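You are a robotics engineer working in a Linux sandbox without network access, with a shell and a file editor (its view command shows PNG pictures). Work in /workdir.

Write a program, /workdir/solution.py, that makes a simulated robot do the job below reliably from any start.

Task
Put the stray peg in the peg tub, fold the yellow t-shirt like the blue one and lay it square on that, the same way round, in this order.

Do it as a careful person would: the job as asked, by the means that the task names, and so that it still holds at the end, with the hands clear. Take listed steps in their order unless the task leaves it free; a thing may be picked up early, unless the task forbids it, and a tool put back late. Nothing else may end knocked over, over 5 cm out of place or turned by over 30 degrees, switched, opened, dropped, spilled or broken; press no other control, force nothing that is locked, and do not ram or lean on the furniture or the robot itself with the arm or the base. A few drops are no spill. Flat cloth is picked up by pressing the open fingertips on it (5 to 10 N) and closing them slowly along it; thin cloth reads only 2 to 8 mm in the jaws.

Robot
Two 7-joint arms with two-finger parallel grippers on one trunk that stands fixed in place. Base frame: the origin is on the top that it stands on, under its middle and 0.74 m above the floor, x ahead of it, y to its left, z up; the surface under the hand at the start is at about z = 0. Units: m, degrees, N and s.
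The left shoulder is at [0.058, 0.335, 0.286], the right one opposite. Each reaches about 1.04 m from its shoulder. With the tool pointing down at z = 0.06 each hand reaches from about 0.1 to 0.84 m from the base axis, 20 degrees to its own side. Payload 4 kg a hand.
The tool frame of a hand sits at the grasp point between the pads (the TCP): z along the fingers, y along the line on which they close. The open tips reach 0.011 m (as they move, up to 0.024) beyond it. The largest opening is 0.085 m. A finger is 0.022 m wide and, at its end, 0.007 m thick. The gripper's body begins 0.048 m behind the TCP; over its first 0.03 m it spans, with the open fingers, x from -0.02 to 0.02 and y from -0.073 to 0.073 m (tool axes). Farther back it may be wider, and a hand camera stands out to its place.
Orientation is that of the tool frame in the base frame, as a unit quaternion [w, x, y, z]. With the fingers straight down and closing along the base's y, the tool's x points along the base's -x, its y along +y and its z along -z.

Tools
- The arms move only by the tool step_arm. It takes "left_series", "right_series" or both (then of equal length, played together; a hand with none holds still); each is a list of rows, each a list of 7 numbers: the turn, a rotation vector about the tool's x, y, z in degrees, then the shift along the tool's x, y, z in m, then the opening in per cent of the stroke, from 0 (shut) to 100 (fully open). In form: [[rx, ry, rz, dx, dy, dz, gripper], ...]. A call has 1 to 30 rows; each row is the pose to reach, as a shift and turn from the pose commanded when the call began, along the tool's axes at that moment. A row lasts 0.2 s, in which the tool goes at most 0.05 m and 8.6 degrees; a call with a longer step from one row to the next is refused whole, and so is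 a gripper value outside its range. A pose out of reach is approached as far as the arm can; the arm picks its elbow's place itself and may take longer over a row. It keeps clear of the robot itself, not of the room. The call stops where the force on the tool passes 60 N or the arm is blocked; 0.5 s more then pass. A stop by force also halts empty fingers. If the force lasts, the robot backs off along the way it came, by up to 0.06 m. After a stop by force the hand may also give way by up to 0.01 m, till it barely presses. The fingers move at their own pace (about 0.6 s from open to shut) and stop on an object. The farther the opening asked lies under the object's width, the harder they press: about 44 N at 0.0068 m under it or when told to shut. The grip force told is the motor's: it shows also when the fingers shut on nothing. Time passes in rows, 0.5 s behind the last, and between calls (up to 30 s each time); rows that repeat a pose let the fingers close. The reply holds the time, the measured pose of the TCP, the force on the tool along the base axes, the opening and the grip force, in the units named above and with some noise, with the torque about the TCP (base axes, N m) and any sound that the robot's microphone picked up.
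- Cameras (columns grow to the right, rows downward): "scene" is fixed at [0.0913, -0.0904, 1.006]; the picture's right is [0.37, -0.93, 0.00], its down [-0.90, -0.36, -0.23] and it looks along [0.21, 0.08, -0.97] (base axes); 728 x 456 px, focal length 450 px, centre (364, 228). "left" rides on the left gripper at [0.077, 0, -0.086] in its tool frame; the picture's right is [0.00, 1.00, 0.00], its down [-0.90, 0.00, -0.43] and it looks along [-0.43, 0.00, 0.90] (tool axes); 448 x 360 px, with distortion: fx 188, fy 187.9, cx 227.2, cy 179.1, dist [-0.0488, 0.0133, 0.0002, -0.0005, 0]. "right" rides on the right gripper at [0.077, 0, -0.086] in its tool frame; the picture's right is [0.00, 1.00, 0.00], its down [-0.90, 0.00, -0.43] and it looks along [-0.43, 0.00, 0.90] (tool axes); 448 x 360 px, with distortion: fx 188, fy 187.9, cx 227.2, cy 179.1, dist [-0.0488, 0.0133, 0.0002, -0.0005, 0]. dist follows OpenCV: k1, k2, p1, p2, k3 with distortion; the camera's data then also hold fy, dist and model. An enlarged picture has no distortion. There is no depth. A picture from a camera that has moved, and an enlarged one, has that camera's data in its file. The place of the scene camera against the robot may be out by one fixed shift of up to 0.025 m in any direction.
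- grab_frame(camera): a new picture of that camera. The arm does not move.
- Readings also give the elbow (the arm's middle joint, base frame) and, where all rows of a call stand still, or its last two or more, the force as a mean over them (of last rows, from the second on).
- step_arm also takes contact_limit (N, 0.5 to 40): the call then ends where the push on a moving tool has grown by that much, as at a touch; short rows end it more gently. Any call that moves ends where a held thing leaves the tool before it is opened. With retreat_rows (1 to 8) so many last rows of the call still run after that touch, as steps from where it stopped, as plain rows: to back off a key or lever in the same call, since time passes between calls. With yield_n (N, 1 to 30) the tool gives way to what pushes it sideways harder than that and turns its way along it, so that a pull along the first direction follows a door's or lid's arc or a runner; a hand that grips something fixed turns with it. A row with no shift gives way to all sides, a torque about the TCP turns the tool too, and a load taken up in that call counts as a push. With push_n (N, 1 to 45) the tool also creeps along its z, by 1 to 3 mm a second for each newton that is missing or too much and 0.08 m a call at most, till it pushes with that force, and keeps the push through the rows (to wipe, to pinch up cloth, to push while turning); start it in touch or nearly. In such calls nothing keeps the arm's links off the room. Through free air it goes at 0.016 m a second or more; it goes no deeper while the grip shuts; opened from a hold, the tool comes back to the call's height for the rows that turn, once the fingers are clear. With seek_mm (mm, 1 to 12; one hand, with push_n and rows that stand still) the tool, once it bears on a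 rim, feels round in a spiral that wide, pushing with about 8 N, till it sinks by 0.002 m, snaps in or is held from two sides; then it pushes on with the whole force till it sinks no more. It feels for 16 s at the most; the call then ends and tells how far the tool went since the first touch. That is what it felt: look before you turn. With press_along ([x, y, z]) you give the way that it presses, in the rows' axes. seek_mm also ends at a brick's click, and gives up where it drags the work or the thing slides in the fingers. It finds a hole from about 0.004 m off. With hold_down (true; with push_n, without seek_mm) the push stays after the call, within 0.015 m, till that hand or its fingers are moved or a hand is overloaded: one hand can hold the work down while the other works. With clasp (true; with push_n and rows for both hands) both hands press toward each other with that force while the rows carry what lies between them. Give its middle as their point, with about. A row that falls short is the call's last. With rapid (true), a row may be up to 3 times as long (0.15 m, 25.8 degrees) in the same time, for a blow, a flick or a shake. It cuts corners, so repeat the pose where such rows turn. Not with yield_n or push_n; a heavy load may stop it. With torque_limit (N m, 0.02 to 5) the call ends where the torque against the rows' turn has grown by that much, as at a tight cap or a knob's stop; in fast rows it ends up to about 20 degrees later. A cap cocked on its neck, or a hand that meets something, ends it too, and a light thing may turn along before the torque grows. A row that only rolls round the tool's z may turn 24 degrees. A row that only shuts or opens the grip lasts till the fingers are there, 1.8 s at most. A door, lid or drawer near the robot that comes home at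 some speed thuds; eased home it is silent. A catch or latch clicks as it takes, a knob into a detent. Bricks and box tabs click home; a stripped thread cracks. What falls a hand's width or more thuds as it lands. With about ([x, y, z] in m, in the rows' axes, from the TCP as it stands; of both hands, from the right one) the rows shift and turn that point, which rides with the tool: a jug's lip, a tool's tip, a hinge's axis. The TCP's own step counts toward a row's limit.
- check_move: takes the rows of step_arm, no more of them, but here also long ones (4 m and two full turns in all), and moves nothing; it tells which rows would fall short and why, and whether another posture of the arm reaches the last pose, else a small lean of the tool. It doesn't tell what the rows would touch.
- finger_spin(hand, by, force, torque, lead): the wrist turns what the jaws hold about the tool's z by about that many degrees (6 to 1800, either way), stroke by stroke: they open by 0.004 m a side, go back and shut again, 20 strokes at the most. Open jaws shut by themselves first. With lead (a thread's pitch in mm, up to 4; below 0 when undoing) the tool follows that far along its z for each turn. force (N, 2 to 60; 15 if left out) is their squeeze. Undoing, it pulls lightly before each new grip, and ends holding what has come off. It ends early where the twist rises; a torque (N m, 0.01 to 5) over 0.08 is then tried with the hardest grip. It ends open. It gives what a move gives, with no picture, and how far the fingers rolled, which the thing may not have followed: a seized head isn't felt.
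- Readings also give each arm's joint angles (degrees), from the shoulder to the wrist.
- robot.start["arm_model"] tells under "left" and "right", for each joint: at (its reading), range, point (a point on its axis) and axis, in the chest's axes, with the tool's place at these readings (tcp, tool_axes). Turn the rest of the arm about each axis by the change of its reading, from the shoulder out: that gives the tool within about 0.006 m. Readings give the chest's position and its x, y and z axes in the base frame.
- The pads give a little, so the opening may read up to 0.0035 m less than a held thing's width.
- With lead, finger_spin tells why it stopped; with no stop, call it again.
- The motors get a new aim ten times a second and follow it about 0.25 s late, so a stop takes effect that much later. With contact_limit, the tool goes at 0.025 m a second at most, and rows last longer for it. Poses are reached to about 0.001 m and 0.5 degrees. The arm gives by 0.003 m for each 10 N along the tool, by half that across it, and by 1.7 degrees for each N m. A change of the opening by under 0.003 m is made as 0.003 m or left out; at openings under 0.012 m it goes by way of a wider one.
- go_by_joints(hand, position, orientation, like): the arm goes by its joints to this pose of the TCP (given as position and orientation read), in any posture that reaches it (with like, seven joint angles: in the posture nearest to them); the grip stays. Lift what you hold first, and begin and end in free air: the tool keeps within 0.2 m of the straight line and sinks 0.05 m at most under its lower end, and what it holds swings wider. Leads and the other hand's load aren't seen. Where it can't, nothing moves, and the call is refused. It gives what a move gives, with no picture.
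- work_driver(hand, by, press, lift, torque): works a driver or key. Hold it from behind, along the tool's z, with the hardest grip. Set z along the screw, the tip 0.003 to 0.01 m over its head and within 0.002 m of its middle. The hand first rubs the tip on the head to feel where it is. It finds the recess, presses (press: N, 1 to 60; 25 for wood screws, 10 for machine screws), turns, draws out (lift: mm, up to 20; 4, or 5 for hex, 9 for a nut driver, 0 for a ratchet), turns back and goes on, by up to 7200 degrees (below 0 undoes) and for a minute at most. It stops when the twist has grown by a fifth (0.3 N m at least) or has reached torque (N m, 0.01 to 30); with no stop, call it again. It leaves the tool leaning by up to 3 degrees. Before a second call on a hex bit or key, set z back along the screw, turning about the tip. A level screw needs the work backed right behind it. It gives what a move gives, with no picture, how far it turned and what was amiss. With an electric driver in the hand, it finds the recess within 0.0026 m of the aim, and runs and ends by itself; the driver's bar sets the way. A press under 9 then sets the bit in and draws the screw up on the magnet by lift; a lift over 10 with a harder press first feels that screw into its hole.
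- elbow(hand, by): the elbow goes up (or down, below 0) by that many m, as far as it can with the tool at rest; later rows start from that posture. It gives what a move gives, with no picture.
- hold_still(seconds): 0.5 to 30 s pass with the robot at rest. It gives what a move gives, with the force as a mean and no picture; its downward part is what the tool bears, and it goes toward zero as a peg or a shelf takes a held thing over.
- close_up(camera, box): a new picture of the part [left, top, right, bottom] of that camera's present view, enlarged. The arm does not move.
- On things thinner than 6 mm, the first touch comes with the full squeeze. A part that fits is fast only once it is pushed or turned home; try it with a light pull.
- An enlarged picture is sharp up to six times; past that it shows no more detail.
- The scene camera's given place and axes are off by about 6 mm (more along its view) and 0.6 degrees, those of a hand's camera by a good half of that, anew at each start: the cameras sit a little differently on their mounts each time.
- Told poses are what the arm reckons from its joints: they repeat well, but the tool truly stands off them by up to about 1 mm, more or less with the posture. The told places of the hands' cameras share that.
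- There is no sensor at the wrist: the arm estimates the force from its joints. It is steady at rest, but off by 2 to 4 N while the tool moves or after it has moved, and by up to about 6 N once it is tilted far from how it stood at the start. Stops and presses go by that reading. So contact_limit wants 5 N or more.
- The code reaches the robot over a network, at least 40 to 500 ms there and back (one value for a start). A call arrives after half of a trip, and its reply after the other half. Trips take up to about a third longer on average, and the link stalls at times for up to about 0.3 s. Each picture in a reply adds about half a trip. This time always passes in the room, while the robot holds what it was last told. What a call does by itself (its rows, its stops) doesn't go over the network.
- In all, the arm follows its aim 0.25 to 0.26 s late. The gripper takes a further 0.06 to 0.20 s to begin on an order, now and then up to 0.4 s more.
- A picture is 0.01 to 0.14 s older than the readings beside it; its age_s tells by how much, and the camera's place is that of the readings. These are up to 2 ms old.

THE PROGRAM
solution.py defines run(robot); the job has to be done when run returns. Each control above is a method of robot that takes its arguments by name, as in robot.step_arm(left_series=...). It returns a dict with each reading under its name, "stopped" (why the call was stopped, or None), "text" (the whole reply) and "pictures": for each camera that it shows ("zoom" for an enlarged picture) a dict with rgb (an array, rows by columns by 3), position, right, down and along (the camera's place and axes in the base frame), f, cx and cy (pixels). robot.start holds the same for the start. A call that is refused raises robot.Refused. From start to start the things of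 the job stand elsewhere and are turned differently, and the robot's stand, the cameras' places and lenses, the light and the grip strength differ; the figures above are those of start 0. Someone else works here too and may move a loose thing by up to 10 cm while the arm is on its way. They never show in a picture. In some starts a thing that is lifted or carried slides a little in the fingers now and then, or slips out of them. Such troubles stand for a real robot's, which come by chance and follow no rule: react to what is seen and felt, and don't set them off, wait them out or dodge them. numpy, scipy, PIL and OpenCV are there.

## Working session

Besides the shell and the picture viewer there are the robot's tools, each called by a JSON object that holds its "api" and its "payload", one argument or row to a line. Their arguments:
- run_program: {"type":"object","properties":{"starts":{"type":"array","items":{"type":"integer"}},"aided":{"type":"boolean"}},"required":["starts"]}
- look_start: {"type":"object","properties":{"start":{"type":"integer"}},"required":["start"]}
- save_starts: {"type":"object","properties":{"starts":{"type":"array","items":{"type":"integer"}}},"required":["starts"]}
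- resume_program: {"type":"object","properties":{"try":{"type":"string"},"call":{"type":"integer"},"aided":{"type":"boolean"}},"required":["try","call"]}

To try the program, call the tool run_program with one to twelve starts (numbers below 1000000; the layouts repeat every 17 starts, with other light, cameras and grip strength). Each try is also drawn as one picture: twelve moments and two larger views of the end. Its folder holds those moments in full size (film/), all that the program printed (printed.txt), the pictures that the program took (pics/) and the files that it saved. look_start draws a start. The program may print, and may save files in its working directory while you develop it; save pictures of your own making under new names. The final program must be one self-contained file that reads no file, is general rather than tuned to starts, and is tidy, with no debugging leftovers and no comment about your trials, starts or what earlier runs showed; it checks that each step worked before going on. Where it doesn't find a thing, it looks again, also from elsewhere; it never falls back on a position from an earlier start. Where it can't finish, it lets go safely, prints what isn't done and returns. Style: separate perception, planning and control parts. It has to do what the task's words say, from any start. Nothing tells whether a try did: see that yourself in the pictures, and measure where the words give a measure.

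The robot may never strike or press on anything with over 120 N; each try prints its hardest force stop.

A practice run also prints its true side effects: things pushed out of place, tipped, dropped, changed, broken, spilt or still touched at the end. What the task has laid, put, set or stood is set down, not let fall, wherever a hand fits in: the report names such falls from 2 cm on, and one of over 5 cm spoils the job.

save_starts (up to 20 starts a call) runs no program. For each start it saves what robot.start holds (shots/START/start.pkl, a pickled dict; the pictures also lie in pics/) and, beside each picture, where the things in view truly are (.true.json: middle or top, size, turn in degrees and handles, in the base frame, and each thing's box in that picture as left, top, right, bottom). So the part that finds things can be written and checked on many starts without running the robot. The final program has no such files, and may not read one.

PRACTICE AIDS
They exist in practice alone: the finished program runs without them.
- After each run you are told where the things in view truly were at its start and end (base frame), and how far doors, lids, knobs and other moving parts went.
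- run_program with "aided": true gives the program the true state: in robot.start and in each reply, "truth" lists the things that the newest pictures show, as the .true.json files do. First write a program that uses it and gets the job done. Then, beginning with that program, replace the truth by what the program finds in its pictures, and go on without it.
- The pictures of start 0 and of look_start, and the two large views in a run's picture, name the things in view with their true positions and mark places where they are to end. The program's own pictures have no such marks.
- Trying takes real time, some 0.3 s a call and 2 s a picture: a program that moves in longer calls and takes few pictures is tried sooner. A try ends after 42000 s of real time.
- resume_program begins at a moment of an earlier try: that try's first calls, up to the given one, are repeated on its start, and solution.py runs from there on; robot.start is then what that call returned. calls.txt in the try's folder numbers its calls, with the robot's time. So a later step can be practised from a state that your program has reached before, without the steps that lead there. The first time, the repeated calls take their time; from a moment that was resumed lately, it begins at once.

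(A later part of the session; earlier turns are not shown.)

View /workdir/pics/a.png

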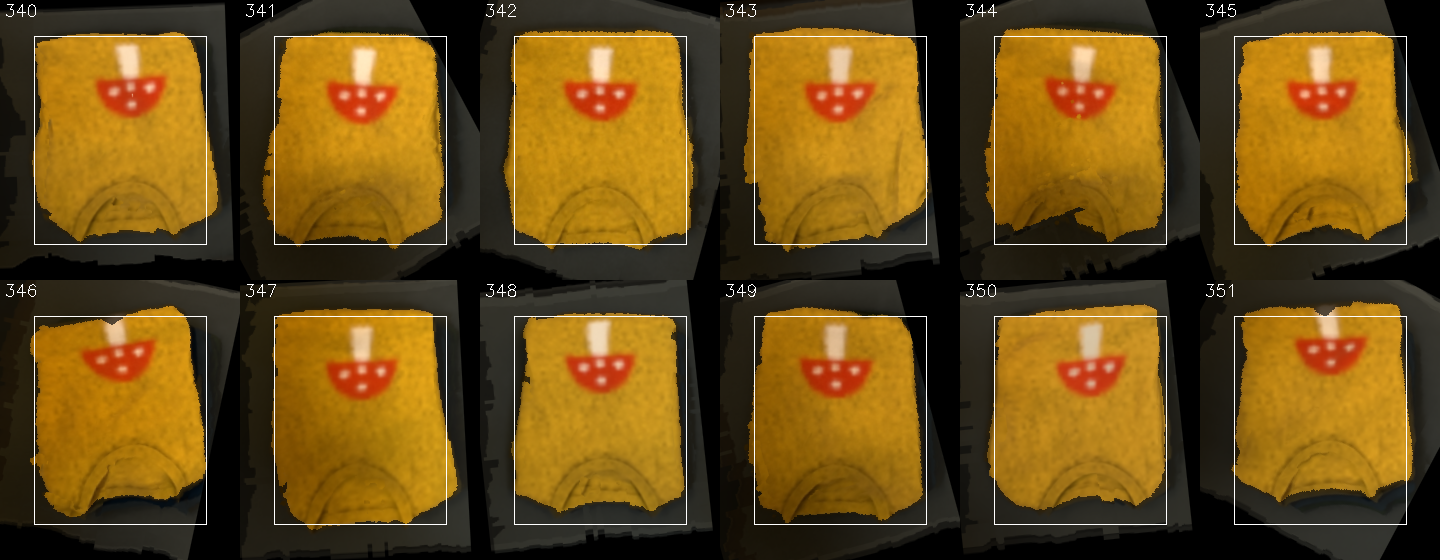

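View /workdir/runs/056_start351/film.png

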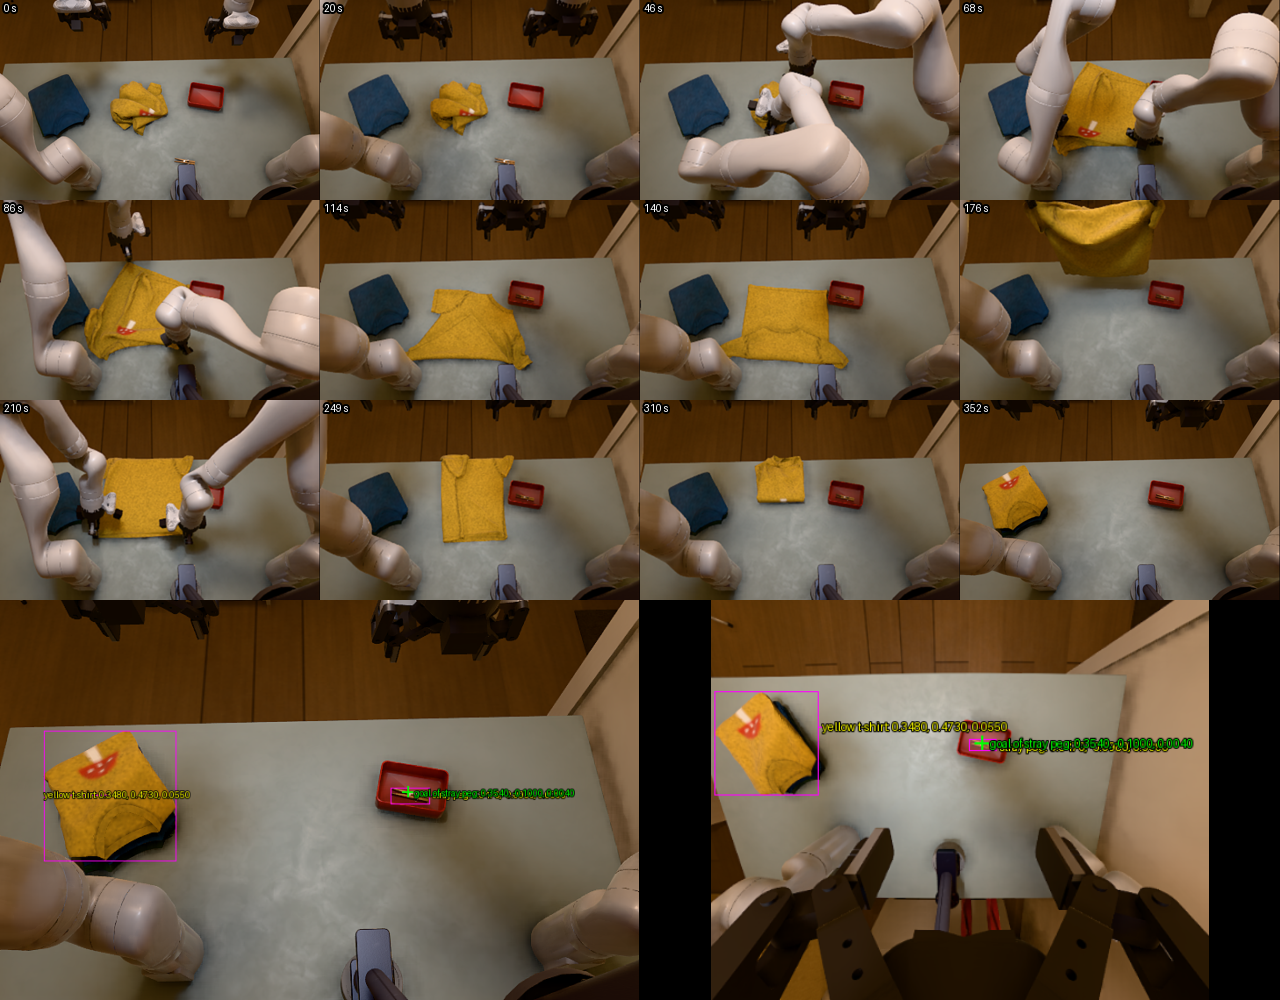

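```bash
cd /workdir; wc -l src/*; ls runs/056_start351 runs/056_start351/film; grep -n "def stack_faults" -A48 solution.py
```

```text
   183 src/00_head.py
   139 src/10_camera.py
   209 src/11_relief.py
   112 src/12_things.py
   353 src/13_shirt.py
   123 src/20_reach.py
   284 src/21_spread.py
   147 src/22_fold.py
   166 src/30_control.py
    32 src/31_eyes.py
   205 src/40_job.py
   329 src/41_cloth.py
    52 src/dbg.py
  2334 total
runs/056_start351:
calls.txt
film
film.png
pics
printed.txt
solution.py

runs/056_start351/film:
00_0s.png
01_20s.png
02_46s.png
03_68s.png
04_86s.png
05_114s.png
06_140s.png
07_176s.png
08_210s.png
09_249s.png
10_310s.png
11_352s.png
975:def stack_faults(relief, pile):
976-    """How far the shirt is from lying neatly on the pile, front up and collar toward the blue one's; 1 is the limit."""
977-    relief = replace(relief, mask=morph(relief.mask, cv2.MORPH_OPEN, 0.004 / relief.grid.cell))
978-    packet, mark = Strip.of(relief, pile), print_place(relief)
979-    start, end = packet.extent
980-    if mark is None or pile.local(mark)[0] < 0 or end - start < 0.16:
981-        return {"way round": np.inf}
982-    sides, own = packet.sides(start + 0.035, end - 0.035), packet.squared(start + 0.035, end - 0.035)
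983-    fold = [packet.ends(across)[1] for across in (-0.06, 0.06)]
984-    edges = np.r_[start, end, fold, np.percentile(sides, (10, 90), axis=0).ravel()]
985-    wanted = np.r_[vec(-1, 1, 1, 1) * pile.size[0], vec(1, -1, 1, -1) * pile.size[1]] / 2
986-    return {**packet_faults(own, pile.size),
987-            "edges": np.abs(edges - wanted).max() / 0.025,
988-            "widest": abs(np.ptp(own.points[:, 1]) - 0.003 - pile.size[1]) / 0.025,
989-            "turn": abs(own.angle - pile.angle) / 8,
990-            "slant": np.ptp(fold) / 0.024,
991-            "collar": abs(own.local(mark)[1]) / 0.025,
992-            "smooth": (np.percentile(relief.height[relief.mask], 98) - pile.top) / 0.056}
993-
994-
995-# ======================================================================================
996-# Planning: where the hands fit
997-# ======================================================================================
998-
999-HAND_BALLS = np.array([[0, 0.02, -0.015, 0.02], [0, -0.02, -0.015, 0.02], [0, 0.036, -0.06, 0.028],
1000-                       [0, -0.036, -0.06, 0.028], [0.078, 0, -0.092, 0.028], [0, 0, -0.12, 0.043],
1001-                       [0, 0, -0.18, 0.046], [0, 0, -0.24, 0.048], [0, 0, -0.3, 0.052]])  # tool frame
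1002-RADII = np.r_[HAND_BALLS[:, 3], np.full(5, 0.055), np.full(5, 0.062)]
1003-SLIM_RADII = np.r_[0.008, 0.008, HAND_BALLS[2:, 3]]  # of the hand, where it stands beside a thing
1004-THINGS_TOP = 0.042
1005-ROLL_RANGE = 158
1006-LOOK_SPACING = 0.15
1007-COARSE_LEANS = LEANS[(LEANS % 6 == 0).all(1) & (length(LEANS) <= 60)]
1008-
1009-
1010-@dataclass
1011-class Layout:
1012-    """What stands on the table and has to be kept clear of."""
1013-    table: Box
1014-    tub: Box
1015-    pile: Box
1016-
1017-    @property
1018-    def edge(self):
1019-        return self.table.origin[0] + self.table.size[0] / 2
1020-
1021-    def from_things(self, points):
1022-        return np.minimum(self.tub.distance(points), self.pile.distance(points))
1023-
```

```bash
cd /workdir; cat src/41_cloth.py
```

```text
    # ---- handling cloth --------------------------------------------------------------

    def look_at_shirt(self, lowest=-0.015):
        """See how the shirt lies, from a place where both cameras see all of it; its edge lies no lower than given."""
        eyes, table = self.eyes, self.layout.table
        for turn, spot in enumerate((None, None, None, (0.36, 0.3), (0.48, 0.0), None)):
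            views = self.watch(self.shirt_zone if spot is None else around(spot, 0.22))
            wide = [eyes.plate([v], WHOLE_TABLE) for v in views]
            self.note_things(wide)
            masks = [shirt_mask(p, table) for p in wide]
            if (masks[0] & masks[1]).sum() * WHOLE_TABLE.cell ** 2 < 0.008:
                continue
            places = WHOLE_TABLE.cells[masks[0] | masks[1]]
            borders = [~morph(p.seen, cv2.MORPH_ERODE, 2) for p in wide]
            cut = WHOLE_TABLE.cells[np.logical_and(masks, borders).any(0)]
            reaches = np.vstack([places, cut + 0.03 * unit(cut - places.mean(0))])
            self.shirt_zone = np.array([reaches.min(0), reaches.max(0)])
            if len(cut): log('  cut', self.shirt_zone.round(2).tolist())  # DBG
            if len(cut) and turn < 2:
                continue
            grid = Grid.over(places.min(0) - 0.03, places.max(0) + 0.03, 0.00125)
            plates = [eyes.plate([v] + eyes.close_ups(v, WHOLE_TABLE.points()[m]), grid) for v, m in zip(views, masks)]
            relief = relief_of(plates, [shirt_mask(p, table) for p in plates], lowest, max(0.105, lowest + 0.07))
            if relief is None:
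                continue
            if relief.area > 0.085:
                self.floor = lowest_plane(relief)
            relief = levelled(relief, self.floor, (plates[0].eye + plates[1].eye) / 2)
            snapshot(self, plates, relief)  # DBG
            return Sighting(relief, self.layout.edge)
        raise Failure("the yellow shirt was not found")

    def holding(self):
        return [h for h in HANDS if self.arms.aim[h].gap == 0 and self.arms.gap(h) > EMPTY]

    def approach(self, pinches):
        """Waypoints to just over the pinches; a hand without one stands aside."""
        return {h: [To(p=pinches[h].p - 0.06 * finger_axis(pinches[h].lean), side=pinches[h].side,
                       lean=pinches[h].lean, gap=pinches[h].gap)] if h in pinches else [to(ASIDE[h])]
                for h in HANDS}

    def descent(self, pinches):
        """Waypoints that set the open fingertips on the cloth and close them along the table."""
        ways = {}
        for hand, q in pinches.items():
            slant = abs(finger_axis(q.lean)[:2] @ heading(q.side + 90))
            p = q.p + vec(0, 0, slant * q.gap / 4)
            ways[hand] = [To(p=p - depth * finger_axis(q.lean), lean=q.lean, rows=2) for depth in (0.012, 0)]
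            ways[hand] += [To(p=p + (q.end - p) * t, lean=q.lean, gap=q.gap * (1 - t)) for t in (0.25, 0.5, 0.75, 1, 1)]
        return ways

    def can_reach(self, pinches):
        ways = self.approach(pinches)
        for hand, q in pinches.items():
            ways[hand].append(to(q))
        return self.arms.reaches(ways)

    def pinch(self, pinches, least):
        """Pinch the cloth, farther in with a hand that gets too thin a fold; tell whether every hand has it."""
        if not self.arms.move(self.descent(pinches)):
            return False
        again = {h: replace(q, p=q.p + at(0.013 * q.inward, 0)) for h, q in pinches.items() if self.arms.gap(h) < least}
        if again:
            log('MISSED', list(again))  # DBG
            lift = {h: [To(p=pinches[h].p - 0.03 * finger_axis(q.lean), lean=q.lean, rows=2),
                        To(p=q.p - 0.04 * finger_axis(q.lean), lean=q.lean, gap=q.gap, rows=4)]
                    for h, q in again.items()}
            self.arms.move(joined([lift, self.descent(again)]))
        return set(self.holding()) == set(pinches)

    def release(self, sweep=(0, 0)):
        """Open the closed hands, stroke the cloth that stands up in them down by sweep, and rise."""
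        ways = {}
        for hand, aim in self.arms.aim.items():
            if aim.gap == 0:
                thickness = min(self.arms.gap(hand), 0.009)
                swept = aim.p + at(sweep, thickness)
                ways[hand] = [To(p=aim.p + vec(0, 0, 0.002), lean=aim.lean, gap=0.021, rows=3),
                              To(p=(aim.p + swept) / 2, lean=aim.lean, gap=max(0.021, 4.5 * thickness)),
                              To(p=swept, lean=aim.lean), To(p=swept + vec(0, 0, 0.06), lean=aim.lean)]
        if ways:
            self.arms.move(ways, fast=True)

    def abreast(self, middle, angle, span, z, sides, **how):
        """One waypoint for each hand of sides: span apart, across the direction angle."""
        ways = {}
        for hand, side in sides.items():
            xy = middle + heading(angle + 90) * OUTWARD[hand] * span / 2
            p = at(xy, max(z, self.layout.lowest(xy)))
            neutral = neutral_side(hand, p, vec(0, 0))
            ways[hand] = [To(p=p, side=np.clip(side + angle, neutral - 140, neutral + 140), **how)]
        return ways

    def hang_up(self, hold):
        """Lift the pinched shirt and turn it to hang across the table."""
        ends = np.array([q.end[:2] for q in hold.pinches.values()])
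        span, goal = length(ends[0] - ends[-1]), self.hanging_place()
        stages = [self.abreast(ends.mean(0) + (goal - ends.mean(0)) * t ** 1.3, -hold.turn * (1 - t), span * 0.97,
                               TIP_ON_TABLE + (HANG_HEIGHT - TIP_ON_TABLE) * t ** 0.8,
                               {h: t * hold.sides[h] + (1 - t) * (q.side + hold.turn) for h, q in hold.pinches.items()},
                               step=0.05) for t in (0.1, 0.3, 0.55, 0.8, 1)]
        self.arms.move(joined(stages))

    def hanging_place(self):
        between = (self.layout.tub.origin[1] + self.layout.pile.origin[1]) / 2
        return vec(min(0.42, self.layout.edge - 0.1), np.clip(between, 0.03, 0.14))

    def span(self):
        return float(length(self.arms.position("left") - self.arms.position("right")))

    def stretch(self, hold):
        """Draw the hands apart till the cloth between them is taut."""
        widest = HEM_TAUT if hold.kind in BY_HEM else 0.52
        ways = self.abreast(self.hanging_place(), 0, widest, HANG_HEIGHT, hold.sides, step=0.015)
        self.arms.move(ways, contact_limit=6)

    def lay(self, place, span, apart, sides, kind):
        """Lay the hanging shirt, which is span wide, with the hands so far apart; its lower end trails."""
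        path = laying_path(self.layout, place, span, kind)
        start, now = place.world((path[0][0], 0)), np.mean([self.arms.aim[h].p[:2] for h in sides], 0)
        stages = [self.abreast(now + (start - now) * t, place.angle * t, apart, path[0][1], sides)
                  for t in (np.linspace(0, 1, 4)[1:] if kind == "turn" else [1])]
        stages += [self.abreast(place.world((ahead, 0)), place.angle, apart - place.slack * (ahead < 0.1), z, sides,
                                rows=rows) for (ahead, z), rows in zip(path[1:], (3, 2, 2, 1, 1))]
        cloth = place.world(np.vstack([footprint(span, kind), (hanging_length(span) - 0.03, 0)]))
        self.shirt_zone = np.array([cloth.min(0) - 0.02, cloth.max(0)])
        return self.arms.move(joined(stages))

    def put_down(self, sides, hold=None):
        """Lay the shirt down from whichever hands hold it, and let go."""
        kind, face_up = (hold.kind, hold.face_up) if hold else ("corners", None)
        taut = self.span()
        for _ in range(3):
            hands = self.holding()
            if not hands:
                break
            span = apart = taut - 0.012 if len(hands) == 2 else 0.0
            spans = (0.4, 0.6) if kind == "sleeves" else (HEM_WIDTH - 0.08, HEM_WIDTH + 0.06)
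            if not spans[0] < span < spans[1]:
                kind, face_up = "corners", None
            if kind in BY_HEM:
                span = HEM_WIDTH
            if len(hands) == 1:
                self.arms.move({OTHER[hands[0]]: [To(gap=0.03, rows=2), to(ASIDE[OTHER[hands[0]]])]}, fast=True)
            place = laying_place(self.layout, span, hands, kind, self.wish)
            log('lay', kind, hands, round(span, 3), place.origin.round(3), round(place.angle), place.slack)  # DBG
            if self.lay(place, span, apart, {h: sides[h] for h in hands}, kind) or self.arms.aim[hands[0]].p[2] < 0.085:
                self.laid = Laid(place, kind, 1 + self.laid.times * (kind == self.laid.kind), span,
                                 {h: hold.sleeves[h] if hold else 0.0 for h in hands}, face_up)
                return self.release(-0.025 * heading(place.angle))
        self.laid = Laid()
        self.let_go_of_all()

    def let_go_of_all(self):
        for hand in HANDS:
            self.let_go(hand)

    def shake_out(self, hold):
        """Pinch, lift, stretch and lay the shirt."""
        if not self.pinch(hold.pinches, THIN_FOLD if hold.kind in BY_HEM else THICK_FOLD):
            self.missed += [q.p[:2] for h, q in hold.pinches.items() if h not in self.holding()]
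            return self.release()
        self.missed = []
        self.hang_up(hold)
        if len(self.holding()) == 2:
            self.stretch(hold)
        held_snapshot(self)  # DBG
        self.put_down(hold.sides, hold)

    def go_to_first(self, options):
        """Take the hands over the pinches of the first hold or move that is in reach and keeps off
        places where a pinch has just failed; returns it, or None."""
        for option in itertools.islice(options, 16):
            fresh = all(length(q.p[:2] - xy) > 0.015 for q in option.pinches.values() for xy in self.missed)
            if fresh and self.can_reach(option.pinches):
                log('PLAN', getattr(option, 'kind', 'move'), {h: (q.p[:2].round(3).tolist(), round(q.side), q.lean.round().tolist()) for h, q in option.pinches.items()}, np.round(list(getattr(option, 'sleeves', {}).values()), 1), round(getattr(option, 'turn', 0)), round(option.cost, 2)); dump('hold%02d' % _N[0], option)  # DBG
                if self.arms.travel(self.approach(option.pinches)):
                    return option
                self.stand_over(self.shirt_zone)
        return None

    # ---- the shirt -------------------------------------------------------------------

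    def spread(self):
        """Work the shirt till it lies flat, face down, its collar away from the robot."""
        before = self.holds
        while self.holds < MOST_HOLDS:
            seen = self.look_at_shirt()
            ready = self.laid.kind == "hem" and not seen.face_up and abs(seen.fit.angle) < 42
            if seen.lies_flat() and ready and (self.holds - before > 8 or not seen.cuffed):
                return seen
            self.holds += 1
            hold = self.go_to_first(spreading_holds(self.layout, seen, self.laid))
            if hold is None:
                self.missed, self.laid = [], Laid()
            else:
                self.shake_out(hold)
        raise Failure("the yellow shirt could not be spread flat")

    def make(self, moves, least=THICK_FOLD):
        """Make the first of the moves that is in reach; tell whether the cloth was held throughout."""
        move = self.go_to_first(moves)
        self.laid = Laid(kind="fold")
        if move is None:
            return False
        if not self.pinch(move.pinches, least):
            self.release()
            return False
        done = self.arms.move({h: [to(poses[h], step=0.03) for poses in move.path] for h in move.pinches})
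        done = done and set(self.holding()) == set(move.pinches)
        if done or all(self.arms.aim[h].p[2] < 0.16 for h in self.holding()):
            self.release(move.sweep if done else (0, 0))
        else:
            self.bring_back()
        return done

    def bring_back(self):
        """Take a shirt that is left hanging from the hands back to the free part of the table."""
        sides = {h: self.arms.aim[h].side for h in self.holding()}
        self.arms.move({h: [To(p=aim.p + vec(0.06, 0, 0.1), wish=aim.lean)] for h, aim in self.arms.aim.items()})
        self.put_down(sides)

    def turn_in_sides(self, seen, half):
        """Fold in the sleeves and the sides, the second so as to make up for the first; returns the
        frame in which the shirt then lies, or None."""
        if not self.make(side_folds(self.layout, seen, seen.fit, 1, half), THIN_FOLD):
            return None
        frame, seen = seen.fit, self.look_at_shirt()
        strip = Strip.of(seen.relief, frame).by_open_side(1)
        wider = np.median(strip.sides(-0.22, -0.06)[:, 0]) - half
        log('HALF wider %.0f' % (wider * 1000), 'shift', (frame.local(strip.world((-0.2, 0)))[1] * 1000).round(), round(strip.angle - frame.angle, 1), strip.sides(-0.38, -0.3).mean(0).round(3))  # DBG
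        if abs(wider) < 0.035 and self.make(side_folds(self.layout, seen, strip, -1, half - 0.6 * wider), THIN_FOLD):
            return strip
        return None

    def fold_across(self, frame, size, allowed):
        """Fold a neat strip in two; returns the strip as it lay when its hem was lifted, or None."""
        for _ in range(2):
            strip = Strip.of(self.look_at_shirt(0.0).relief, frame).squared(-0.3, -0.05).with_overhang(self.layout.edge)
            log('STRIP', strip.extent.round(3), *['%d/%d' % tuple(strip.edges(x - 0.04, x) * 1000) for x in np.arange(0, -0.4, -0.05)], show(strip_faults(strip, size)))  # DBG
            if max(strip_faults(strip, size).values()) > allowed:
                break
            back = draw_back(self.layout, strip)
            if self.make(cross_folds(self.layout, strip, size[0], back)):
                return strip.shifted(-back)
        return None

    def carry_to_pile(self, strip, size, allowed):
        """Lay the folded strip on the pile if it is neat; tell whether that is done."""
        self.shirt_zone = around(strip.world((-0.11, 0)), 0.15)
        for _ in range(2):
            packet = Strip.of(self.look_at_shirt(0.004).relief, strip, strip.hidden).squared(-0.21, -0.05)
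            log('PACKET', round(packet.angle - strip.angle, 1), 'hid %.3f' % strip.hidden, packet.extent.round(3), *['%d/%d' % tuple(packet.edges(x - 0.04, x) * 1000) for x in np.arange(0, -0.25, -0.05)], show(packet_faults(packet, size)))  # DBG
            if max(packet_faults(packet, size).values()) > allowed:
                break
            if self.make(carries(self.layout, packet, self.look_at_pile())):
                return True
        return False

    def look_at_pile(self):
        """Measure the pile's top shirt closely."""
        for shift in ((0, 0), (-0.06, 0), (0.06, 0)):
            views = self.watch(around(self.layout.pile.origin + shift, 0.15))
            self.note_things([self.eyes.plate([v], WHOLE_TABLE) for v in views])
            middle = self.layout.pile.origin
            grid = Grid.over(middle - 0.22, middle + 0.22, 0.00125)
            rim = np.array([at(middle + 0.14 * heading(a), 0.04) for a in range(0, 360, 30)])
            plates = [self.eyes.plate([v] + self.eyes.close_ups(v, rim, 1), grid) for v in views]
            pile = measure_pile(plates, self.floor)
            log('PILE', pile)  # DBG
            if pile is not None:
                self.layout.pile = pile
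                return pile
        raise Failure("the blue shirt was not found")

    def fold_and_stack(self, allowed):
        """One go at the shirt; tell whether it ends on the pile. It is given up where a step goes wrong
        or leaves a fault that is larger than allowed."""
        seen = self.spread()
        size = self.look_at_pile().size - self.growth
        frame = self.turn_in_sides(seen, (size[1] - SWELLING) / 2)
        strip = frame and self.fold_across(frame, size - (0, SWELLING), allowed)
        return strip is not None and self.carry_to_pile(strip, size, allowed)

    def lies_neatly(self, allowed):
        """Whether the shirt lies neatly on the pile, which may have been moved meanwhile. What it has
        come out too large or too small by is noted for the next go."""
        pile = self.layout.pile
        self.shirt_zone = around(pile.origin, 0.15)
        relief = self.look_at_shirt(pile.top + 0.002).relief
        plates = [self.eyes.plate([self.eyes.whole(h)], WHOLE_TABLE) for h in HANDS]
        final = Strip.of(relief, pile); log('FINAL', final.extent.round(3), *['%d/%d' % tuple(final.edges(x - 0.04, x) * 1000) for x in np.arange(0.12, -0.12, -0.05)], show(stack_faults(relief, pile)), 'blue %.1f' % (stray_blue(plates, pile) / 0.0005)); dump('pile', pile)  # DBG
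        fault = max(*stack_faults(relief, pile).values(), stray_blue(plates, pile) / 0.0005)
        if fault < 1.5:
            oversize = np.ptp(pile.local(relief.points), axis=0) - pile.size - 0.006
            self.growth = np.clip(self.growth + oversize / 2, 0, 0.024)
        return fault < allowed

    def stack_shirt(self):
        """Fold and stack the shirt till it is seen to lie neatly; the first goes are judged most strictly."""
        for allowed, wish in zip(STRICTNESS, itertools.cycle(WISHES)):
            self.wish = wish
            if self.fold_and_stack(allowed + 0.15) and self.lies_neatly(allowed):
                return
        raise Failure("the yellow shirt does not lie neatly on the pile")

    def retire(self):
        """Set down whatever is still held, and take the hands up and clear."""
        self.let_go_of_all()
        self.stand_over(around((0.4, 0.1), 0.22))


def run(robot):
    job = Job(robot)
    peg, shirt = "put the peg in the tub", "fold the yellow t-shirt and lay it on the blue one"
    steps = ((job.survey, [peg, shirt]), (job.stow_peg, [peg, shirt]),
             (job.stack_shirt, [shirt]), (job.recheck_peg, [peg]))
    for step, left_to_do in steps:
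        try:
            step()
        except Exception as trouble:  # whatever it is, the hands must still let go safely
            print(f"Not done: {'; '.join(left_to_do)} ({trouble}).")
            import traceback; log(traceback.format_exc())  # DBG
            break
    else:
        print("Done: the peg is in the tub and the yellow t-shirt lies folded on the blue one.")
    with suppress(robot.Refused):
        job.retire()
```

```bash
cd /workdir; cat src/22_fold.py; sed -n 190,353p src/13_shirt.py
```

```text
# ======================================================================================
# Planning: folding and stacking
# ======================================================================================

THICK_BITE = 0.027
SWELLING = 0.009  # of a strip's width, as it is folded in two
GROWTH = vec(0.01, 0.012)  # of the folded shirt, in length and in width, as it is carried and laid
# For each hand, the angles by which its pinch may be turned, and what they cost.
NO_TURNS = {h: [(0, 0)] for h in HANDS}
SIDE_TURNS = {h: [(angle, abs(angle) / 100) for angle in (0, -30, 30, -60, 60)] for h in HANDS}
CORNER_TURNS = {h: list(zip(OUTWARD[h] * vec(0, -25, -50, 25, 50), (0, 0.15, 0.55, 0.6, 2.6))) for h in HANDS}
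ASIDE = {"left": Pose(vec(0.42, 0.5, 0.42), 0.0, vec(0, 0), STROKE),
         "right": Pose(vec(0.5, -0.22, 0.38), 0.0, vec(0, 0), STROKE)}


@dataclass
class Move:
    """Pinches, the poses through which each hand then goes, and the way it strokes on letting go."""
    pinches: dict
    path: list
    sweep: np.ndarray
    cost: float


def arch(start, end, rise, last):
    """Points of an arch from a pinch on the table to the height last."""
    t = np.linspace(0.2, 1, 5)[:, None]
    ahead = 0.2 * t + 0.4 * (1 - np.cos(np.pi * t))
    return np.c_[start + (end - start) * ahead, TIP_ON_TABLE + (last - TIP_ON_TABLE) * t + rise * np.sin(np.pi * t)]


def leaned(layout, pinches, wishes):
    """The pinches and the poses that follow them, with leans that suit both arms all the way; and their cost."""
    planned = [paired(layout, wish) for wish in wishes]
    needed = {h: np.mean([poses[h].lean @ heading(poses[h].side) for poses, _ in planned[len(planned) // 2:]])
              for h in HANDS}
    pinches = {h: replace(q, lean=np.clip(0.7 * needed[h], -28, 28) * heading(q.side)) for h, q in pinches.items()}
    pinches, pinch_cost = paired(layout, pinches, pinching=True)
    path, costs = [{h: replace(q, p=q.end) for h, q in pinches.items()}], []
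    for wish, (poses, cost) in zip(wishes, planned):
        if crowding(poses, path[-1]) > 0.4:
            poses, cost = paired(layout, wish, path[-1])
        path.append(poses)
        costs.append(cost)
    return pinches, path[1:], pinch_cost + max(costs) + np.mean(costs)


def on_corners(poses, pinches):
    """The poses, shifted so that fingers which lean sideways as they pinch have their low corners on the spot."""
    shifts = {h: 0.009 * np.clip(q.lean @ heading(q.side) / 15, -1, 1) for h, q in pinches.items()}
    return {h: replace(q, p=q.p + at(shifts[h] * heading(q.side), 0)) for h, q in poses.items()}


def two_handed(layout, spots, turns, route, sweep):
    """Moves in which both hands pinch their spots, turned by one of their turns at its cost, and then
    follow a route. That gives for each waypoint their places, their turn, and the lean they prefer."""
    ways = [[(cost / 4 + more, q) for angle, more in turns[h] if can_pinch(layout, turned(spots[h], angle))
             for cost, q in pinch_poses(layout, h, turned(spots[h], angle))] for h in HANDS]
    pairs = [(a + b, {"left": left, "right": right}) for (a, left), (b, right) in itertools.product(*ways)]
    moves = []
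    for basic, pinches in sorted(pairs, key=lambda pair: pair[0] + paired(layout, pair[1], pinching=True)[1])[:14]:
        wishes = [{h: Pose(places[h], q.side + turn, lean, 0) for h, q in pinches.items()}
                  for places, turn, lean in route]
        pinches, path, cost = leaned(layout, pinches, wishes)
        moves.append(Move(on_corners(pinches, pinches), [on_corners(q, pinches) for q in path], sweep, basic + cost))
    return moves


def easiest(moves):
    return sorted((move for move in moves if move.cost < 9), key=lambda move: move.cost)


def side_folds(layout, seen, frame, sign, half):
    """Moves that take one side (sign 1 for the left) by its sleeve and its hem and lay it on the back.
    The fold is to lie half from the middle at the chest, and a little nearer at the hem; the hands
    stop short by what its bend takes up."""
    inward = -sign * frame.axes[1]
    side = Strip.of(seen.relief, Frame(frame.origin, bearing(inward)))
    sleeve = max((s for s in seen.spots if s.xy[0] < layout.edge - 0.02),
                 key=lambda s: sign * frame.local(s.xy)[1] - 0.5 * abs(frame.local(s.xy)[0] + 0.09))
    hem = seen.farthest(heading(frame.angle + 130 * sign))
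    spots = pinchable(layout, seen, [edge_bite(side, side.local(sleeve.xy)[1], THICK_BITE),
                                     edge_bite(side, side.local(hem.xy)[1] + 0.007 * sign)], 0.07)
    if spots is None:
        return []
    outs = [sign * frame.local(s.held)[1] - half - more for s, more in zip(spots, (0.004, -0.003))]
    arches = [arch(s.held, s.held + 2 * out * inward, 0.8 * out, 0.033 + 0.1 * out) for s, out in zip(spots, outs)]
    moves = []
    for hands in itertools.permutations(HANDS):
        route = [(dict(zip(hands, places)), 0, vec(0, 0)) for places in zip(*arches)]
        moves += two_handed(layout, dict(zip(hands, spots)), SIDE_TURNS, route, 0.018 * inward)
    return easiest(moves)


def draw_back(layout, strip):
    """How far a strip has to be drawn back so that, once folded, it cannot slide off the table."""
    overhang = strip.world((strip.collar, 0))[0] - layout.edge
    return overhang - 0.015 if overhang > 0.035 else 0.0


def cross_folds(layout, strip, long, back):
    """Moves that draw the strip back so far and bring its hem up its back, so that it ends as long as asked."""
    hem, fold = strip.hem, strip.collar - long - 0.017
    edges, middle = strip.edges(hem + 0.01, hem + 0.05), strip.edges(-0.2, -0.04).mean()
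    spots, ways = {}, []
    for hand, edge in zip(HANDS, edges):
        spots[hand] = edge_bite(strip, edge - 0.018 * OUTWARD[hand], THICK_BITE)
        along, across = strip.local(spots[hand].held)
        start, end = strip.shifted(-back).world([(along, across), (2 * fold - along, across + middle - edges.mean())])
        ways.append(([at(start, 0.034)] if back else []) + list(arch(start, end, 0.115, 0.055)))
    route = [(dict(zip(HANDS, places)), 0, vec(0, 0)) for places in zip(*ways)]
    return easiest(two_handed(layout, spots, CORNER_TURNS, route, 0.018 * strip.axes[0]))


def carries(layout, packet, pile):
    """Moves that lift the folded shirt by its fold and lay it, turned face up, on the pile."""
    fold = packet.extent[0]
    long = packet.collar - fold + GROWTH[0] / 2
    across = dict(zip(HANDS, packet.edges(fold, fold + 0.04) + (-0.015, 0.015)))
    spots = {h: edge_bite(packet, v, THICK_BITE) for h, v in across.items()}
    pinched = {h: packet.local(spot.held)[0] for h, spot in spots.items()}
    held = np.mean(list(pinched.values()))
    hanging = pile.top + long + 0.04
    end = long / 2 + 0.011 - (held - fold)

    def waypoint(frame, along, z, lean, upright=1.0):
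        """The hand that holds nearer to the collar stays lower while the shirt hangs, and behind once it lies."""
        nearer = {h: pinched[h] - held for h in HANDS}
        places = {h: at(frame.world((along - (1 - upright) * nearer[h], across[h])), z - upright * nearer[h])
                  for h in HANDS}
        return places, wrap(frame.angle - packet.angle), -lean * frame.axes[0]

    best = []
    for start in -long / 2 + vec(-0.014, -0.002, 0.012):
        between = Frame((packet.world((held + 0.08, 0)) + pile.world((start + 0.08, 0))) / 2,
                        packet.angle + wrap(pile.angle - packet.angle) / 2)
        route = [waypoint(packet, held + 0.025, 0.12, 0), waypoint(packet, held + 0.1, long + 0.03, 0),
                 waypoint(packet, held + 0.09, hanging, 5), waypoint(between, 0, hanging, 15)]
        route += [waypoint(pile, along, z, 22, upright) for along, z, upright in (
            (start, hanging, 1), (start, hanging - 0.025, 1), (start + 0.4 * long, hanging - 0.025 - 0.4 * long, 0.6),
            (end - 0.03, pile.top + 0.055, 0.1), (end, pile.top + 0.035, 0))]
        best = easiest(two_handed(layout, spots, NO_TURNS, route, 0.03 * pile.axes[0]))
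        if best and best[0].cost < 5:
            break
    return best
    def likely_hem(self):
        """The corners between which the outline is most like the hem, or None."""
        best = max(itertools.permutations(self.corners, 2), key=lambda pair: hem_likeness(self.relief, *pair))
        return best if hem_likeness(self.relief, *best) > 0 else None

    @cached_property
    def cuffed(self):
        """Whether the hem of a shirt that is spread out is turned up along its edge."""
        along, across = np.arange(-0.04, 0.04, 0.003) - SHIRT_LENGTH, np.linspace(-0.11, 0.11, 15)
        band = self.fit.world(np.dstack(np.meshgrid(along, across)))
        heights = self.relief.grid.read(self.relief.height * morph(self.relief.mask, cv2.MORPH_ERODE, 2), band)
        return np.median(np.sort(heights)[:, -3]) > 0.0098

    def lies_flat(self):
        """Whether the body lies spread and smooth; a sleeve may be turned in."""
        relief, fit = self.relief, self.fit
        along, across = fit.local(relief.points).T
        heights = relief.height[relief.mask][(np.abs(across) < 0.085) & (along < -0.04) & (along > -0.33)]
        least = {"hem": 0.6, "side": 0.88, "shoulder": 0.45}
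        log('  flat? mis %.1f ang %.0f' % (fit.misfit * 1000, fit.angle), np.round(list(fit.matches.values()), 1), 'up' if self.face_up else 'down', 'CUFF' * int(self.cuffed), len(heights) and np.percentile(heights, [50, 90, 98]).round(4))  # DBG
        return (fit.misfit < 0.009 and all(fit.matches[name] >= share for name, share in least.items())
                and (np.percentile(heights, (90, 98)) < (0.0095, 0.015)).all())


@dataclass
class Strip(Frame):
    """A shirt whose sides are turned in, measured in the frame in which it lay flat."""
    points: np.ndarray
    hidden: float = -np.inf  # how far it reaches where it hangs over the table's edge

    @classmethod
    def of(cls, relief, frame, hidden=-np.inf):
        return cls(frame.origin, frame.angle, frame.local(relief.points), hidden)

    def edges(self, start, end):
        """How far it reaches to the left and to the right between two places along it."""
        across = self.points[(self.points[:, 0] > start) & (self.points[:, 0] < end), 1]
        return vec(across.max(), across.min()) if len(across) else np.zeros(2)

    def sides(self, start, end):
        """Its left and its right edge at each centimetre between two places along it."""
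        return np.array([self.edges(x, x + 0.01) for x in np.arange(start, end - 0.005, 0.01)]).reshape(-1, 2)

    def ends(self, across, width=0.02):
        """Where it begins and ends along a line."""
        along = self.points[np.abs(self.points[:, 1] - across) < width / 2, 0]
        return vec(along.min(), along.max()) if len(along) else np.zeros(2)

    @property
    def extent(self):
        """Where it begins and ends as a whole."""
        return vec(self.points[:, 0].min(), self.points[:, 0].max())

    @property
    def hem(self):
        return np.median([self.ends(across)[0] for across in (-0.05, 0, 0.05)])

    @property
    def collar(self):
        return max(self.extent[1], self.hidden)

    def with_overhang(self, edge):
        """The same, at the shirt's whole length if its collar hangs over the table's edge."""
        hangs = self.world(self.points)[:, 0].max() > edge + 0.004
        return replace(self, hidden=self.hem + LAID_LENGTH) if hangs else self

    def along(self, start, end, middles):
        """The same, measured in a frame that runs along a middle line given between two places."""
        slope, offset = np.polyfit(np.linspace(start - end, end - start, len(middles)) / 2, middles, 1)
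        frame = Frame(self.world(((start + end) / 2, offset)), self.angle + np.degrees(0.8 * slope))
        frame.origin = frame.world((-(start + end) / 2, 0))
        return Strip(frame.origin, frame.angle, frame.local(self.world(self.points)), self.hidden)

    def squared(self, start, end):
        """The same, measured along its own middle line between two places."""
        return self.along(start, end, self.sides(start, end).mean(1))

    def by_open_side(self, sign):
        """The same, measured along the shirt's middle line as the side that is not yet turned in shows it."""
        return self.along(-0.37, -0.21, self.sides(-0.37, -0.21)[:, int(sign > 0)] + sign * HEM_WIDTH / 2)


# ======================================================================================
# Perception: the pile, and how neat the folds are
# ======================================================================================

def pile_mask(plate):
    """Where the blue shirt shows, also where shade or sheen takes most of its colour."""
    colours = Colours(plate.rgb)
    blue = largest(morph(colours.blue & plate.seen, cv2.MORPH_CLOSE, 2))
    blue |= colours.bluish & plate.seen & morph(blue, cv2.MORPH_DILATE, 0.025 / plate.grid.cell)
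    return ndimage.binary_fill_holes(largest(morph(blue, cv2.MORPH_OPEN, 2)))


def measure_pile(plates, floor):
    """The top shirt of the pile as a box directed from its collar to its fold, or None."""
    masks = [pile_mask(p) for p in plates]
    relief = relief_of(plates, masks, -0.015, 0.09)
    if relief is None:
        return None
    top = float(np.median(relief.height[relief.mask]))
    grid = relief.grid
    face = largest(np.logical_and(*(p.lifted(m, grid, top - 0.004) > 0.5 for p, m in zip(plates, masks))))
    error = floor @ (0.35, 0.1, 1)
    grid = rescaled(grid, error, (plates[0].eye + plates[1].eye) / 2)
    rough = enclosing_box(grid, face)
    shirt = Strip.of(replace(relief, grid=grid, mask=face), rough).squared(-0.075, 0.075)
    low, high = shirt.points.min(0), shirt.points.max(0)
    neck_is_ahead = shirt.ends(0, 0.04).sum() < low[0] + high[0]
    size = high - low + 0.01  # with its rounded edges
    box = Box(shirt.world((low + high) / 2), wrap(shirt.angle + 180 * neck_is_ahead), size, top - error + 0.005)
    whole = all(morph(p.seen, cv2.MORPH_ERODE, 3)[m].all() for p, m in zip(plates, masks))
    return box if whole and 0.15 < box.size[1] and box.size[0] < 0.32 else None


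def strip_faults(strip, size):
    """How far a strip is from making a neat packet of this size; each measure is 1 at the limit."""
    upper, lower = strip.sides(-0.23, -0.05), strip.sides(-0.38, -0.23)
    left, right = np.median(upper, 0)
    both = np.vstack([upper, lower])
    return {"width": abs(left - right - size[1]) / 0.025,
            "sides": max(both[:, 0].max() - left, right - both[:, 1].min()) / 0.015,
            "hem": (left - right - np.ptp(lower, axis=1).min()) / 0.09}


def packet_faults(packet, size):
    """How far a folded shirt is from having this size and straight sides; 1 is the limit."""
    start, end = packet.extent
    sides = packet.sides(start + 0.035, end - 0.035)
    if len(sides) < 8:
        return {"length": np.inf}
    left, right = np.median(sides, 0)
    return {"length": abs(packet.collar - start - size[0]) / 0.025,
            "width": abs(left - right - size[1]) / 0.025,
            "sides": max(packet.points[:, 1].max() - left, right - packet.points[:, 1].min()) / 0.015,
            "square": max(left - sides[:, 0].min(), sides[:, 1].max() - right) / 0.03}


def stray_blue(plates, pile):
    """The area of blue cloth that shows well outside the place where the pile was measured."""
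    grid = plates[0].grid
    away = np.abs(pile.distance(grid.cells) - 0.12) < 0.1
    blues = (p.lifted(Colours(p.rgb).blue & p.seen, grid, 0.03) > 0.5 for p in plates)
    return min((away & blue).sum() for blue in blues) * grid.cell ** 2


def stack_faults(relief, pile):
    """How far the shirt is from lying neatly on the pile, front up and collar toward the blue one's; 1 is the limit."""
    relief = replace(relief, mask=morph(relief.mask, cv2.MORPH_OPEN, 0.004 / relief.grid.cell))
    packet, mark = Strip.of(relief, pile), print_place(relief)
    start, end = packet.extent
    if mark is None or pile.local(mark)[0] < 0 or end - start < 0.16:
        return {"way round": np.inf}
    sides, own = packet.sides(start + 0.035, end - 0.035), packet.squared(start + 0.035, end - 0.035)
    fold = [packet.ends(across)[1] for across in (-0.06, 0.06)]
    edges = np.r_[start, end, fold, np.percentile(sides, (10, 90), axis=0).ravel()]
    wanted = np.r_[vec(-1, 1, 1, 1) * pile.size[0], vec(1, -1, 1, -1) * pile.size[1]] / 2
    return {**packet_faults(own, pile.size),
            "edges": np.abs(edges - wanted).max() / 0.025,
            "widest": abs(np.ptp(own.points[:, 1]) - 0.003 - pile.size[1]) / 0.025,
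            "turn": abs(own.angle - pile.angle) / 8,
            "slant": np.ptp(fold) / 0.024,
            "collar": abs(own.local(mark)[1]) / 0.025,
            "smooth": (np.percentile(relief.height[relief.mask], 98) - pile.top) / 0.056}
```

```bash
cd /workdir; grep -n "STRICTNESS\|WISHES\|MOST_HOLDS\|LAID_LENGTH\|SHIRT_LENGTH =" src/*; cat dev/t72.py; cat src/40_job.py
```

```text
src/13_shirt.py:8:LAID_LENGTH = 0.435  # once it has hung from its hem
src/13_shirt.py:254:        return replace(self, hidden=self.hem + LAID_LENGTH) if hangs else self
src/40_job.py:8:MOST_HOLDS = 60  # at spreading the shirt, in all
src/40_job.py:9:STRICTNESS = (0.85, 0.9, 0.95, 1.0, 1.0, 1.1)  # the largest fault that is let pass in each go at folding it
src/40_job.py:10:WISHES = ((0.06, 0), (0.14, -8), (0.02, 10))  # the y and the direction at which it is best laid, go by go
src/40_job.py:21:        self.wish = WISHES[0]
src/41_cloth.py:188:        while self.holds < MOST_HOLDS:
src/41_cloth.py:302:        for allowed, wish in zip(STRICTNESS, itertools.cycle(WISHES)):
"""t72.py RUN:start k k k : reliefs of looks of an unaided run"""
from verify import *
run,s=sys.argv[1].split(':'); G,eyes,table=setup(f'/workdir/runs/{run}_start{s}'); G=G[2:]; A=[];B=[]
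for k in map(int,sys.argv[2:]):
    R,eye=look(G[k],eyes,table,0.); a,b,px=draw(R,size=270,hm=.09 if R.points[:,1].mean()>.33 else .05,span=.5 if R.area>.05 else .34); A.append(a);B.append(b); print(k,G[k][0][0][3][-13:])
sheet(A+B,len(A),'/workdir/pics/a.png',labels=sys.argv[2:]+['']*len(A))


# ======================================================================================
# The job
# ======================================================================================

WHOLE_TABLE = Grid.over((0.0, -0.8), (0.8, 0.9), 0.003)
MOST_HOLDS = 60  # at spreading the shirt, in all
STRICTNESS = (0.85, 0.9, 0.95, 1.0, 1.0, 1.1)  # the largest fault that is let pass in each go at folding it
WISHES = ((0.06, 0), (0.14, -8), (0.02, 10))  # the y and the direction at which it is best laid, go by go


class Job:
    def __init__(self, robot):
        self.arms, self.eyes = Arms(robot), Eyes(robot)
        self.start_views = [View.of(h, robot.start["pictures"][h]) for h in HANDS]
        self.layout = None
        self.shirt_zone = around((0.4, 0.1), 0.22)
        self.floor = np.zeros(3)
        self.laid = Laid()
        self.wish = WISHES[0]
        self.growth = GROWTH
        self.missed = []
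        self.holds = 0

    # ---- looking ---------------------------------------------------------------------

    def rise(self):
        """Take hands that are near the table up, and away from the robot."""
        ways = {h: [To(p=vec(max(aim.p[0], 0.2), aim.p[1], 0.17), wish=aim.lean)]
                for h, aim in self.arms.aim.items() if aim.p[2] < 0.15}
        if ways:
            self.arms.move(ways, fast=True)

    def stand_over(self, zone):
        """Hold both hands high up and side by side, their cameras facing a zone of the table."""
        self.rise()
        ways = {h: [To(p=q.p, side=q.side, wish=q.lean), To(gap=q.gap, rows=2)] for h, q in viewpoints(zone).items()}
        for _ in range(3):
            arrived = self.arms.travel(ways)
            for hand in HANDS:
                self.arms.straighten(hand)
            if arrived:
                break

    def watch(self, zone):
        """Both cameras' whole views of a zone."""
        self.stand_over(zone)
        return [self.eyes.whole(h) for h in HANDS]

    def shirt_close_ups(self, view):
        plate = self.eyes.plate([view], WHOLE_TABLE)
        shirt = WHOLE_TABLE.points()[shirt_mask(plate, table_top([plate]))]
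        return self.eyes.close_ups(view, shirt, 1) if len(shirt) else []

    def survey(self):
        """Calibrate the cameras, and find the table's edges, the tub and the pile."""
        arms, eyes = self.arms, self.eyes
        arms.move({h: [To(p=vec(0.4, 0.1 + 0.19 * OUTWARD[h], 0.42), side=90 * np.sign(arms.aim[h].side),
                          gap=STROKE), To()] for h in HANDS}, fast=True)
        views = [eyes.whole(h) for h in HANDS]
        close = [c for v in views for c in self.shirt_close_ups(v)]
        views += self.watch(around((0.47, 0.1), 0.22))
        close += [c for v in views[2:] for c in self.shirt_close_ups(v)]
        views += self.start_views
        dump('calib', (views, close))  # DBG
        eyes.gains = {h: colour_gains([eyes.plate([v], WHOLE_TABLE) for v in views if v.hand == h]) for h in HANDS}
        eyes.mounting = calibrate([v.balanced(eyes.gains[v.hand]) for v in views + close],
                                  Grid.over((0.1, -0.35), (0.66, 0.65), 0.0015))
        plates = [eyes.plate([v], WHOLE_TABLE) for v in views]
        self.layout = Layout(table_top(plates), None, None)
        self.note_things(plates)
        for spot in ((0.35, 0.0), (0.35, 0.3), (0.5, 0.0), (0.5, 0.3)):
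            if self.layout.tub is None or self.layout.pile is None:
                self.note_things([eyes.plate([v], WHOLE_TABLE) for v in self.watch(around(spot, 0.22))])
        if self.layout.tub is None or self.layout.pile is None:
            raise Failure("the tub or the pile was not found")
        log('layout', self.layout)  # DBG

    def note_things(self, plates):
        """Bring the places of the tub and the pile up to date, each from the best view of it."""
        for name, find in (("tub", find_tub), ("pile", find_pile)):
            known = getattr(self.layout, name)
            found = [(length(box.origin - p.eye[:2]), k, box) for k, p in enumerate(plates)
                     for box in [find(p, self.layout.table)]
                     if box is not None and (known is None or (box.size > known.size - 0.012).all())]
            if found and (known is None or not same_place(known, min(found)[2])):
                setattr(self.layout, name, min(found)[2])

    def plate_near(self, hand, spot, reach=0.16):
        """A fine top view round a spot, from where the hand is."""
        grid = Grid.over(spot - reach, spot + reach, 0.001)
        return self.eyes.plate([self.eyes.whole(hand)], grid)

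    # ---- the peg ---------------------------------------------------------------------

    def search_peg(self):
        """The peg's box where it lies about, or None."""
        fine = Grid.over((0.0, -0.6), (0.7, 0.7), 0.0015)
        for spot in ((0.25, 0.0), (0.45, 0.0), (0.25, 0.3)):
            views = self.watch(around(spot, 0.2))
            self.note_things([self.eyes.plate([v], WHOLE_TABLE) for v in views])
            for view in views[::-1]:
                below = np.array([(x, view.position[1] + y, 0) for x in (0.04, 0.66) for y in (-0.35, 0.2)])
                peg = find_peg(self.eyes.plate([view] + self.eyes.close_ups(view, below, 1.6), fine), self.layout.table)
                if peg is not None:
                    return peg
        return None

    def handiest(self, hand, p, closing, gap):
        """The easier of the two poses at p in which a hand closes along a bearing."""
        side = self.arms.aim[hand].side
        ways = grasp_poses(self.layout, hand, p, closing, gap)
        return min(ways, key=lambda way: way[0] + abs(way[1].side - side) / 500)[1]

    def pick_peg(self, hand, peg, confirmed):
        """Go over the peg, aim anew till it lies where it was seen, and take it; tell if it is held.
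        A place that is confirmed from above is kept to even if the peg cannot be made out from close by."""
        arms = self.arms
        for _ in range(4):
            grasp = self.handiest(hand, at(peg.origin, 0.026), peg.angle + 90, 0.034)
            log('peg', peg, grasp, awkwardness(self.layout, hand, grasp))  # DBG
            over = grasp.p - 0.135 * finger_axis(grasp.lean)
            arms.travel({hand: [To(p=over, side=grasp.side, wish=grasp.lean, gap=0.05), To()],
                         OTHER[hand]: [to(ASIDE[OTHER[hand]])]})
            found = find_peg(self.plate_near(hand, peg.origin), self.layout.table)
            if found is None and not confirmed:
                return False
            aimed, peg = peg, found or peg
            if same_place(peg, aimed):
                break
        else:
            return False
        slant = abs(finger_axis(grasp.lean)[:2] @ heading(peg.angle + 90))
        place = at(peg.origin, 0.026 + slant * grasp.gap / 4)
        side = grasp.side + wrap(2 * (peg.angle - grasp.side)) / 2
        way = [To(p=place - 0.05 * finger_axis(grasp.lean), side=side, lean=grasp.lean, gap=grasp.gap, rows=3),
               To(p=place, lean=grasp.lean, rows=3), To(gap=0, rows=4)]
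        return arms.move({hand: way}) and self.holds_peg(hand)

    def holds_peg(self, hand):
        return 0.005 < self.arms.gap(hand) < 0.025

    def set_peg_in_tub(self, hand):
        """Carry the held peg, level as it lay, over the tub's middle and lower it till it touches."""
        arms = self.arms
        grasp, tub = arms.aim[hand], self.layout.tub
        height = grasp.p[2]
        if not arms.move({hand: [To(p=at(grasp.p, 0.11), wish=grasp.lean)]}):
            return
        for _ in range(4):
            side = self.handiest(hand, at(tub.origin, height), tub.angle + 90, 0.0).side
            lean = easy_lean(hand, at(tub.origin, height), Frame(vec(0, 0), side - grasp.side).world(grasp.lean))
            if not arms.move({hand: [To(p=at(tub.origin, 0.13), side=side, wish=lean), To()]}):
                return
            aimed, tub = tub, find_tub_below(self.plate_near(hand, tub.origin, 0.22), tub)
            log('tub', tub)  # DBG
            if tub is None:
                tub = self.look_for_tub(hand, aimed)
            elif same_place(tub, aimed):
                break
        self.layout.tub = tub
        if self.holds_peg(hand) and arms.move({hand: [To(p=at(tub.origin, height + 0.016), lean=lean)]}):
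            arms.move({hand: [To(p=at(tub.origin, height - 0.002), lean=lean, rows=4)]}, contact_limit=6)
            arms.move({hand: [To(p=arms.aim[hand].p + vec(0, 0, 0.001), lean=lean, gap=0.028, rows=3),
                              To(p=at(tub.origin, 0.1), lean=lean), To(p=at(tub.origin, 0.22), wish=lean)]})

    def look_for_tub(self, hand, tub):
        """Look from higher up for a tub that is no longer where it was."""
        self.arms.move({hand: [To(p=at(tub.origin, 0.36)), To()]})
        return find_tub(self.eyes.plate([self.eyes.whole(hand)], WHOLE_TABLE), self.layout.table) or tub

    def peg_is_stowed(self, hand):
        """Look into the tub from close above."""
        tub = self.layout.tub
        if length(self.arms.position(hand)[:2] - tub.origin) > 0.03:
            self.arms.travel({hand: [To(p=at(tub.origin, 0.22)), To()], OTHER[hand]: [to(ASIDE[OTHER[hand]])]})
        return peg_in_tub(self.plate_near(hand, tub.origin), tub)

    def stow_peg(self):
        peg = None
        for _ in range(6):
            before, peg, tub = peg, self.search_peg(), self.layout.tub
            hand = "right" if (peg or tub).origin[1] + tub.origin[1] < 0.3 else "left"
            held = peg is not None and self.pick_peg(hand, peg, before is not None and same_place(peg, before))
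            if held:
                self.set_peg_in_tub(hand)
            self.let_go(hand)
            if (held or peg is None) and self.peg_is_stowed(hand):
                return
        raise Failure("the peg could not be put in the tub")

    def recheck_peg(self):
        """Make sure that the cloth has not swept the peg out of the tub."""
        if not self.peg_is_stowed("right" if self.layout.tub.origin[1] < 0.15 else "left"):
            self.stow_peg()

    def let_go(self, hand):
        """Open a hand, having first lowered to the table whatever it still holds."""
        aim = self.arms.aim[hand]
        if aim.gap == 0:
            if self.arms.gap(hand) > EMPTY and aim.p[2] > 0.035:
                self.arms.move({hand: [To(p=at(aim.p, 0.08), wish=aim.lean)]})
                self.arms.move({hand: [To(p=at(aim.p, 0.028), wish=aim.lean)]}, contact_limit=6)
            self.arms.move({hand: [To(gap=0.028, rows=3)]})
```

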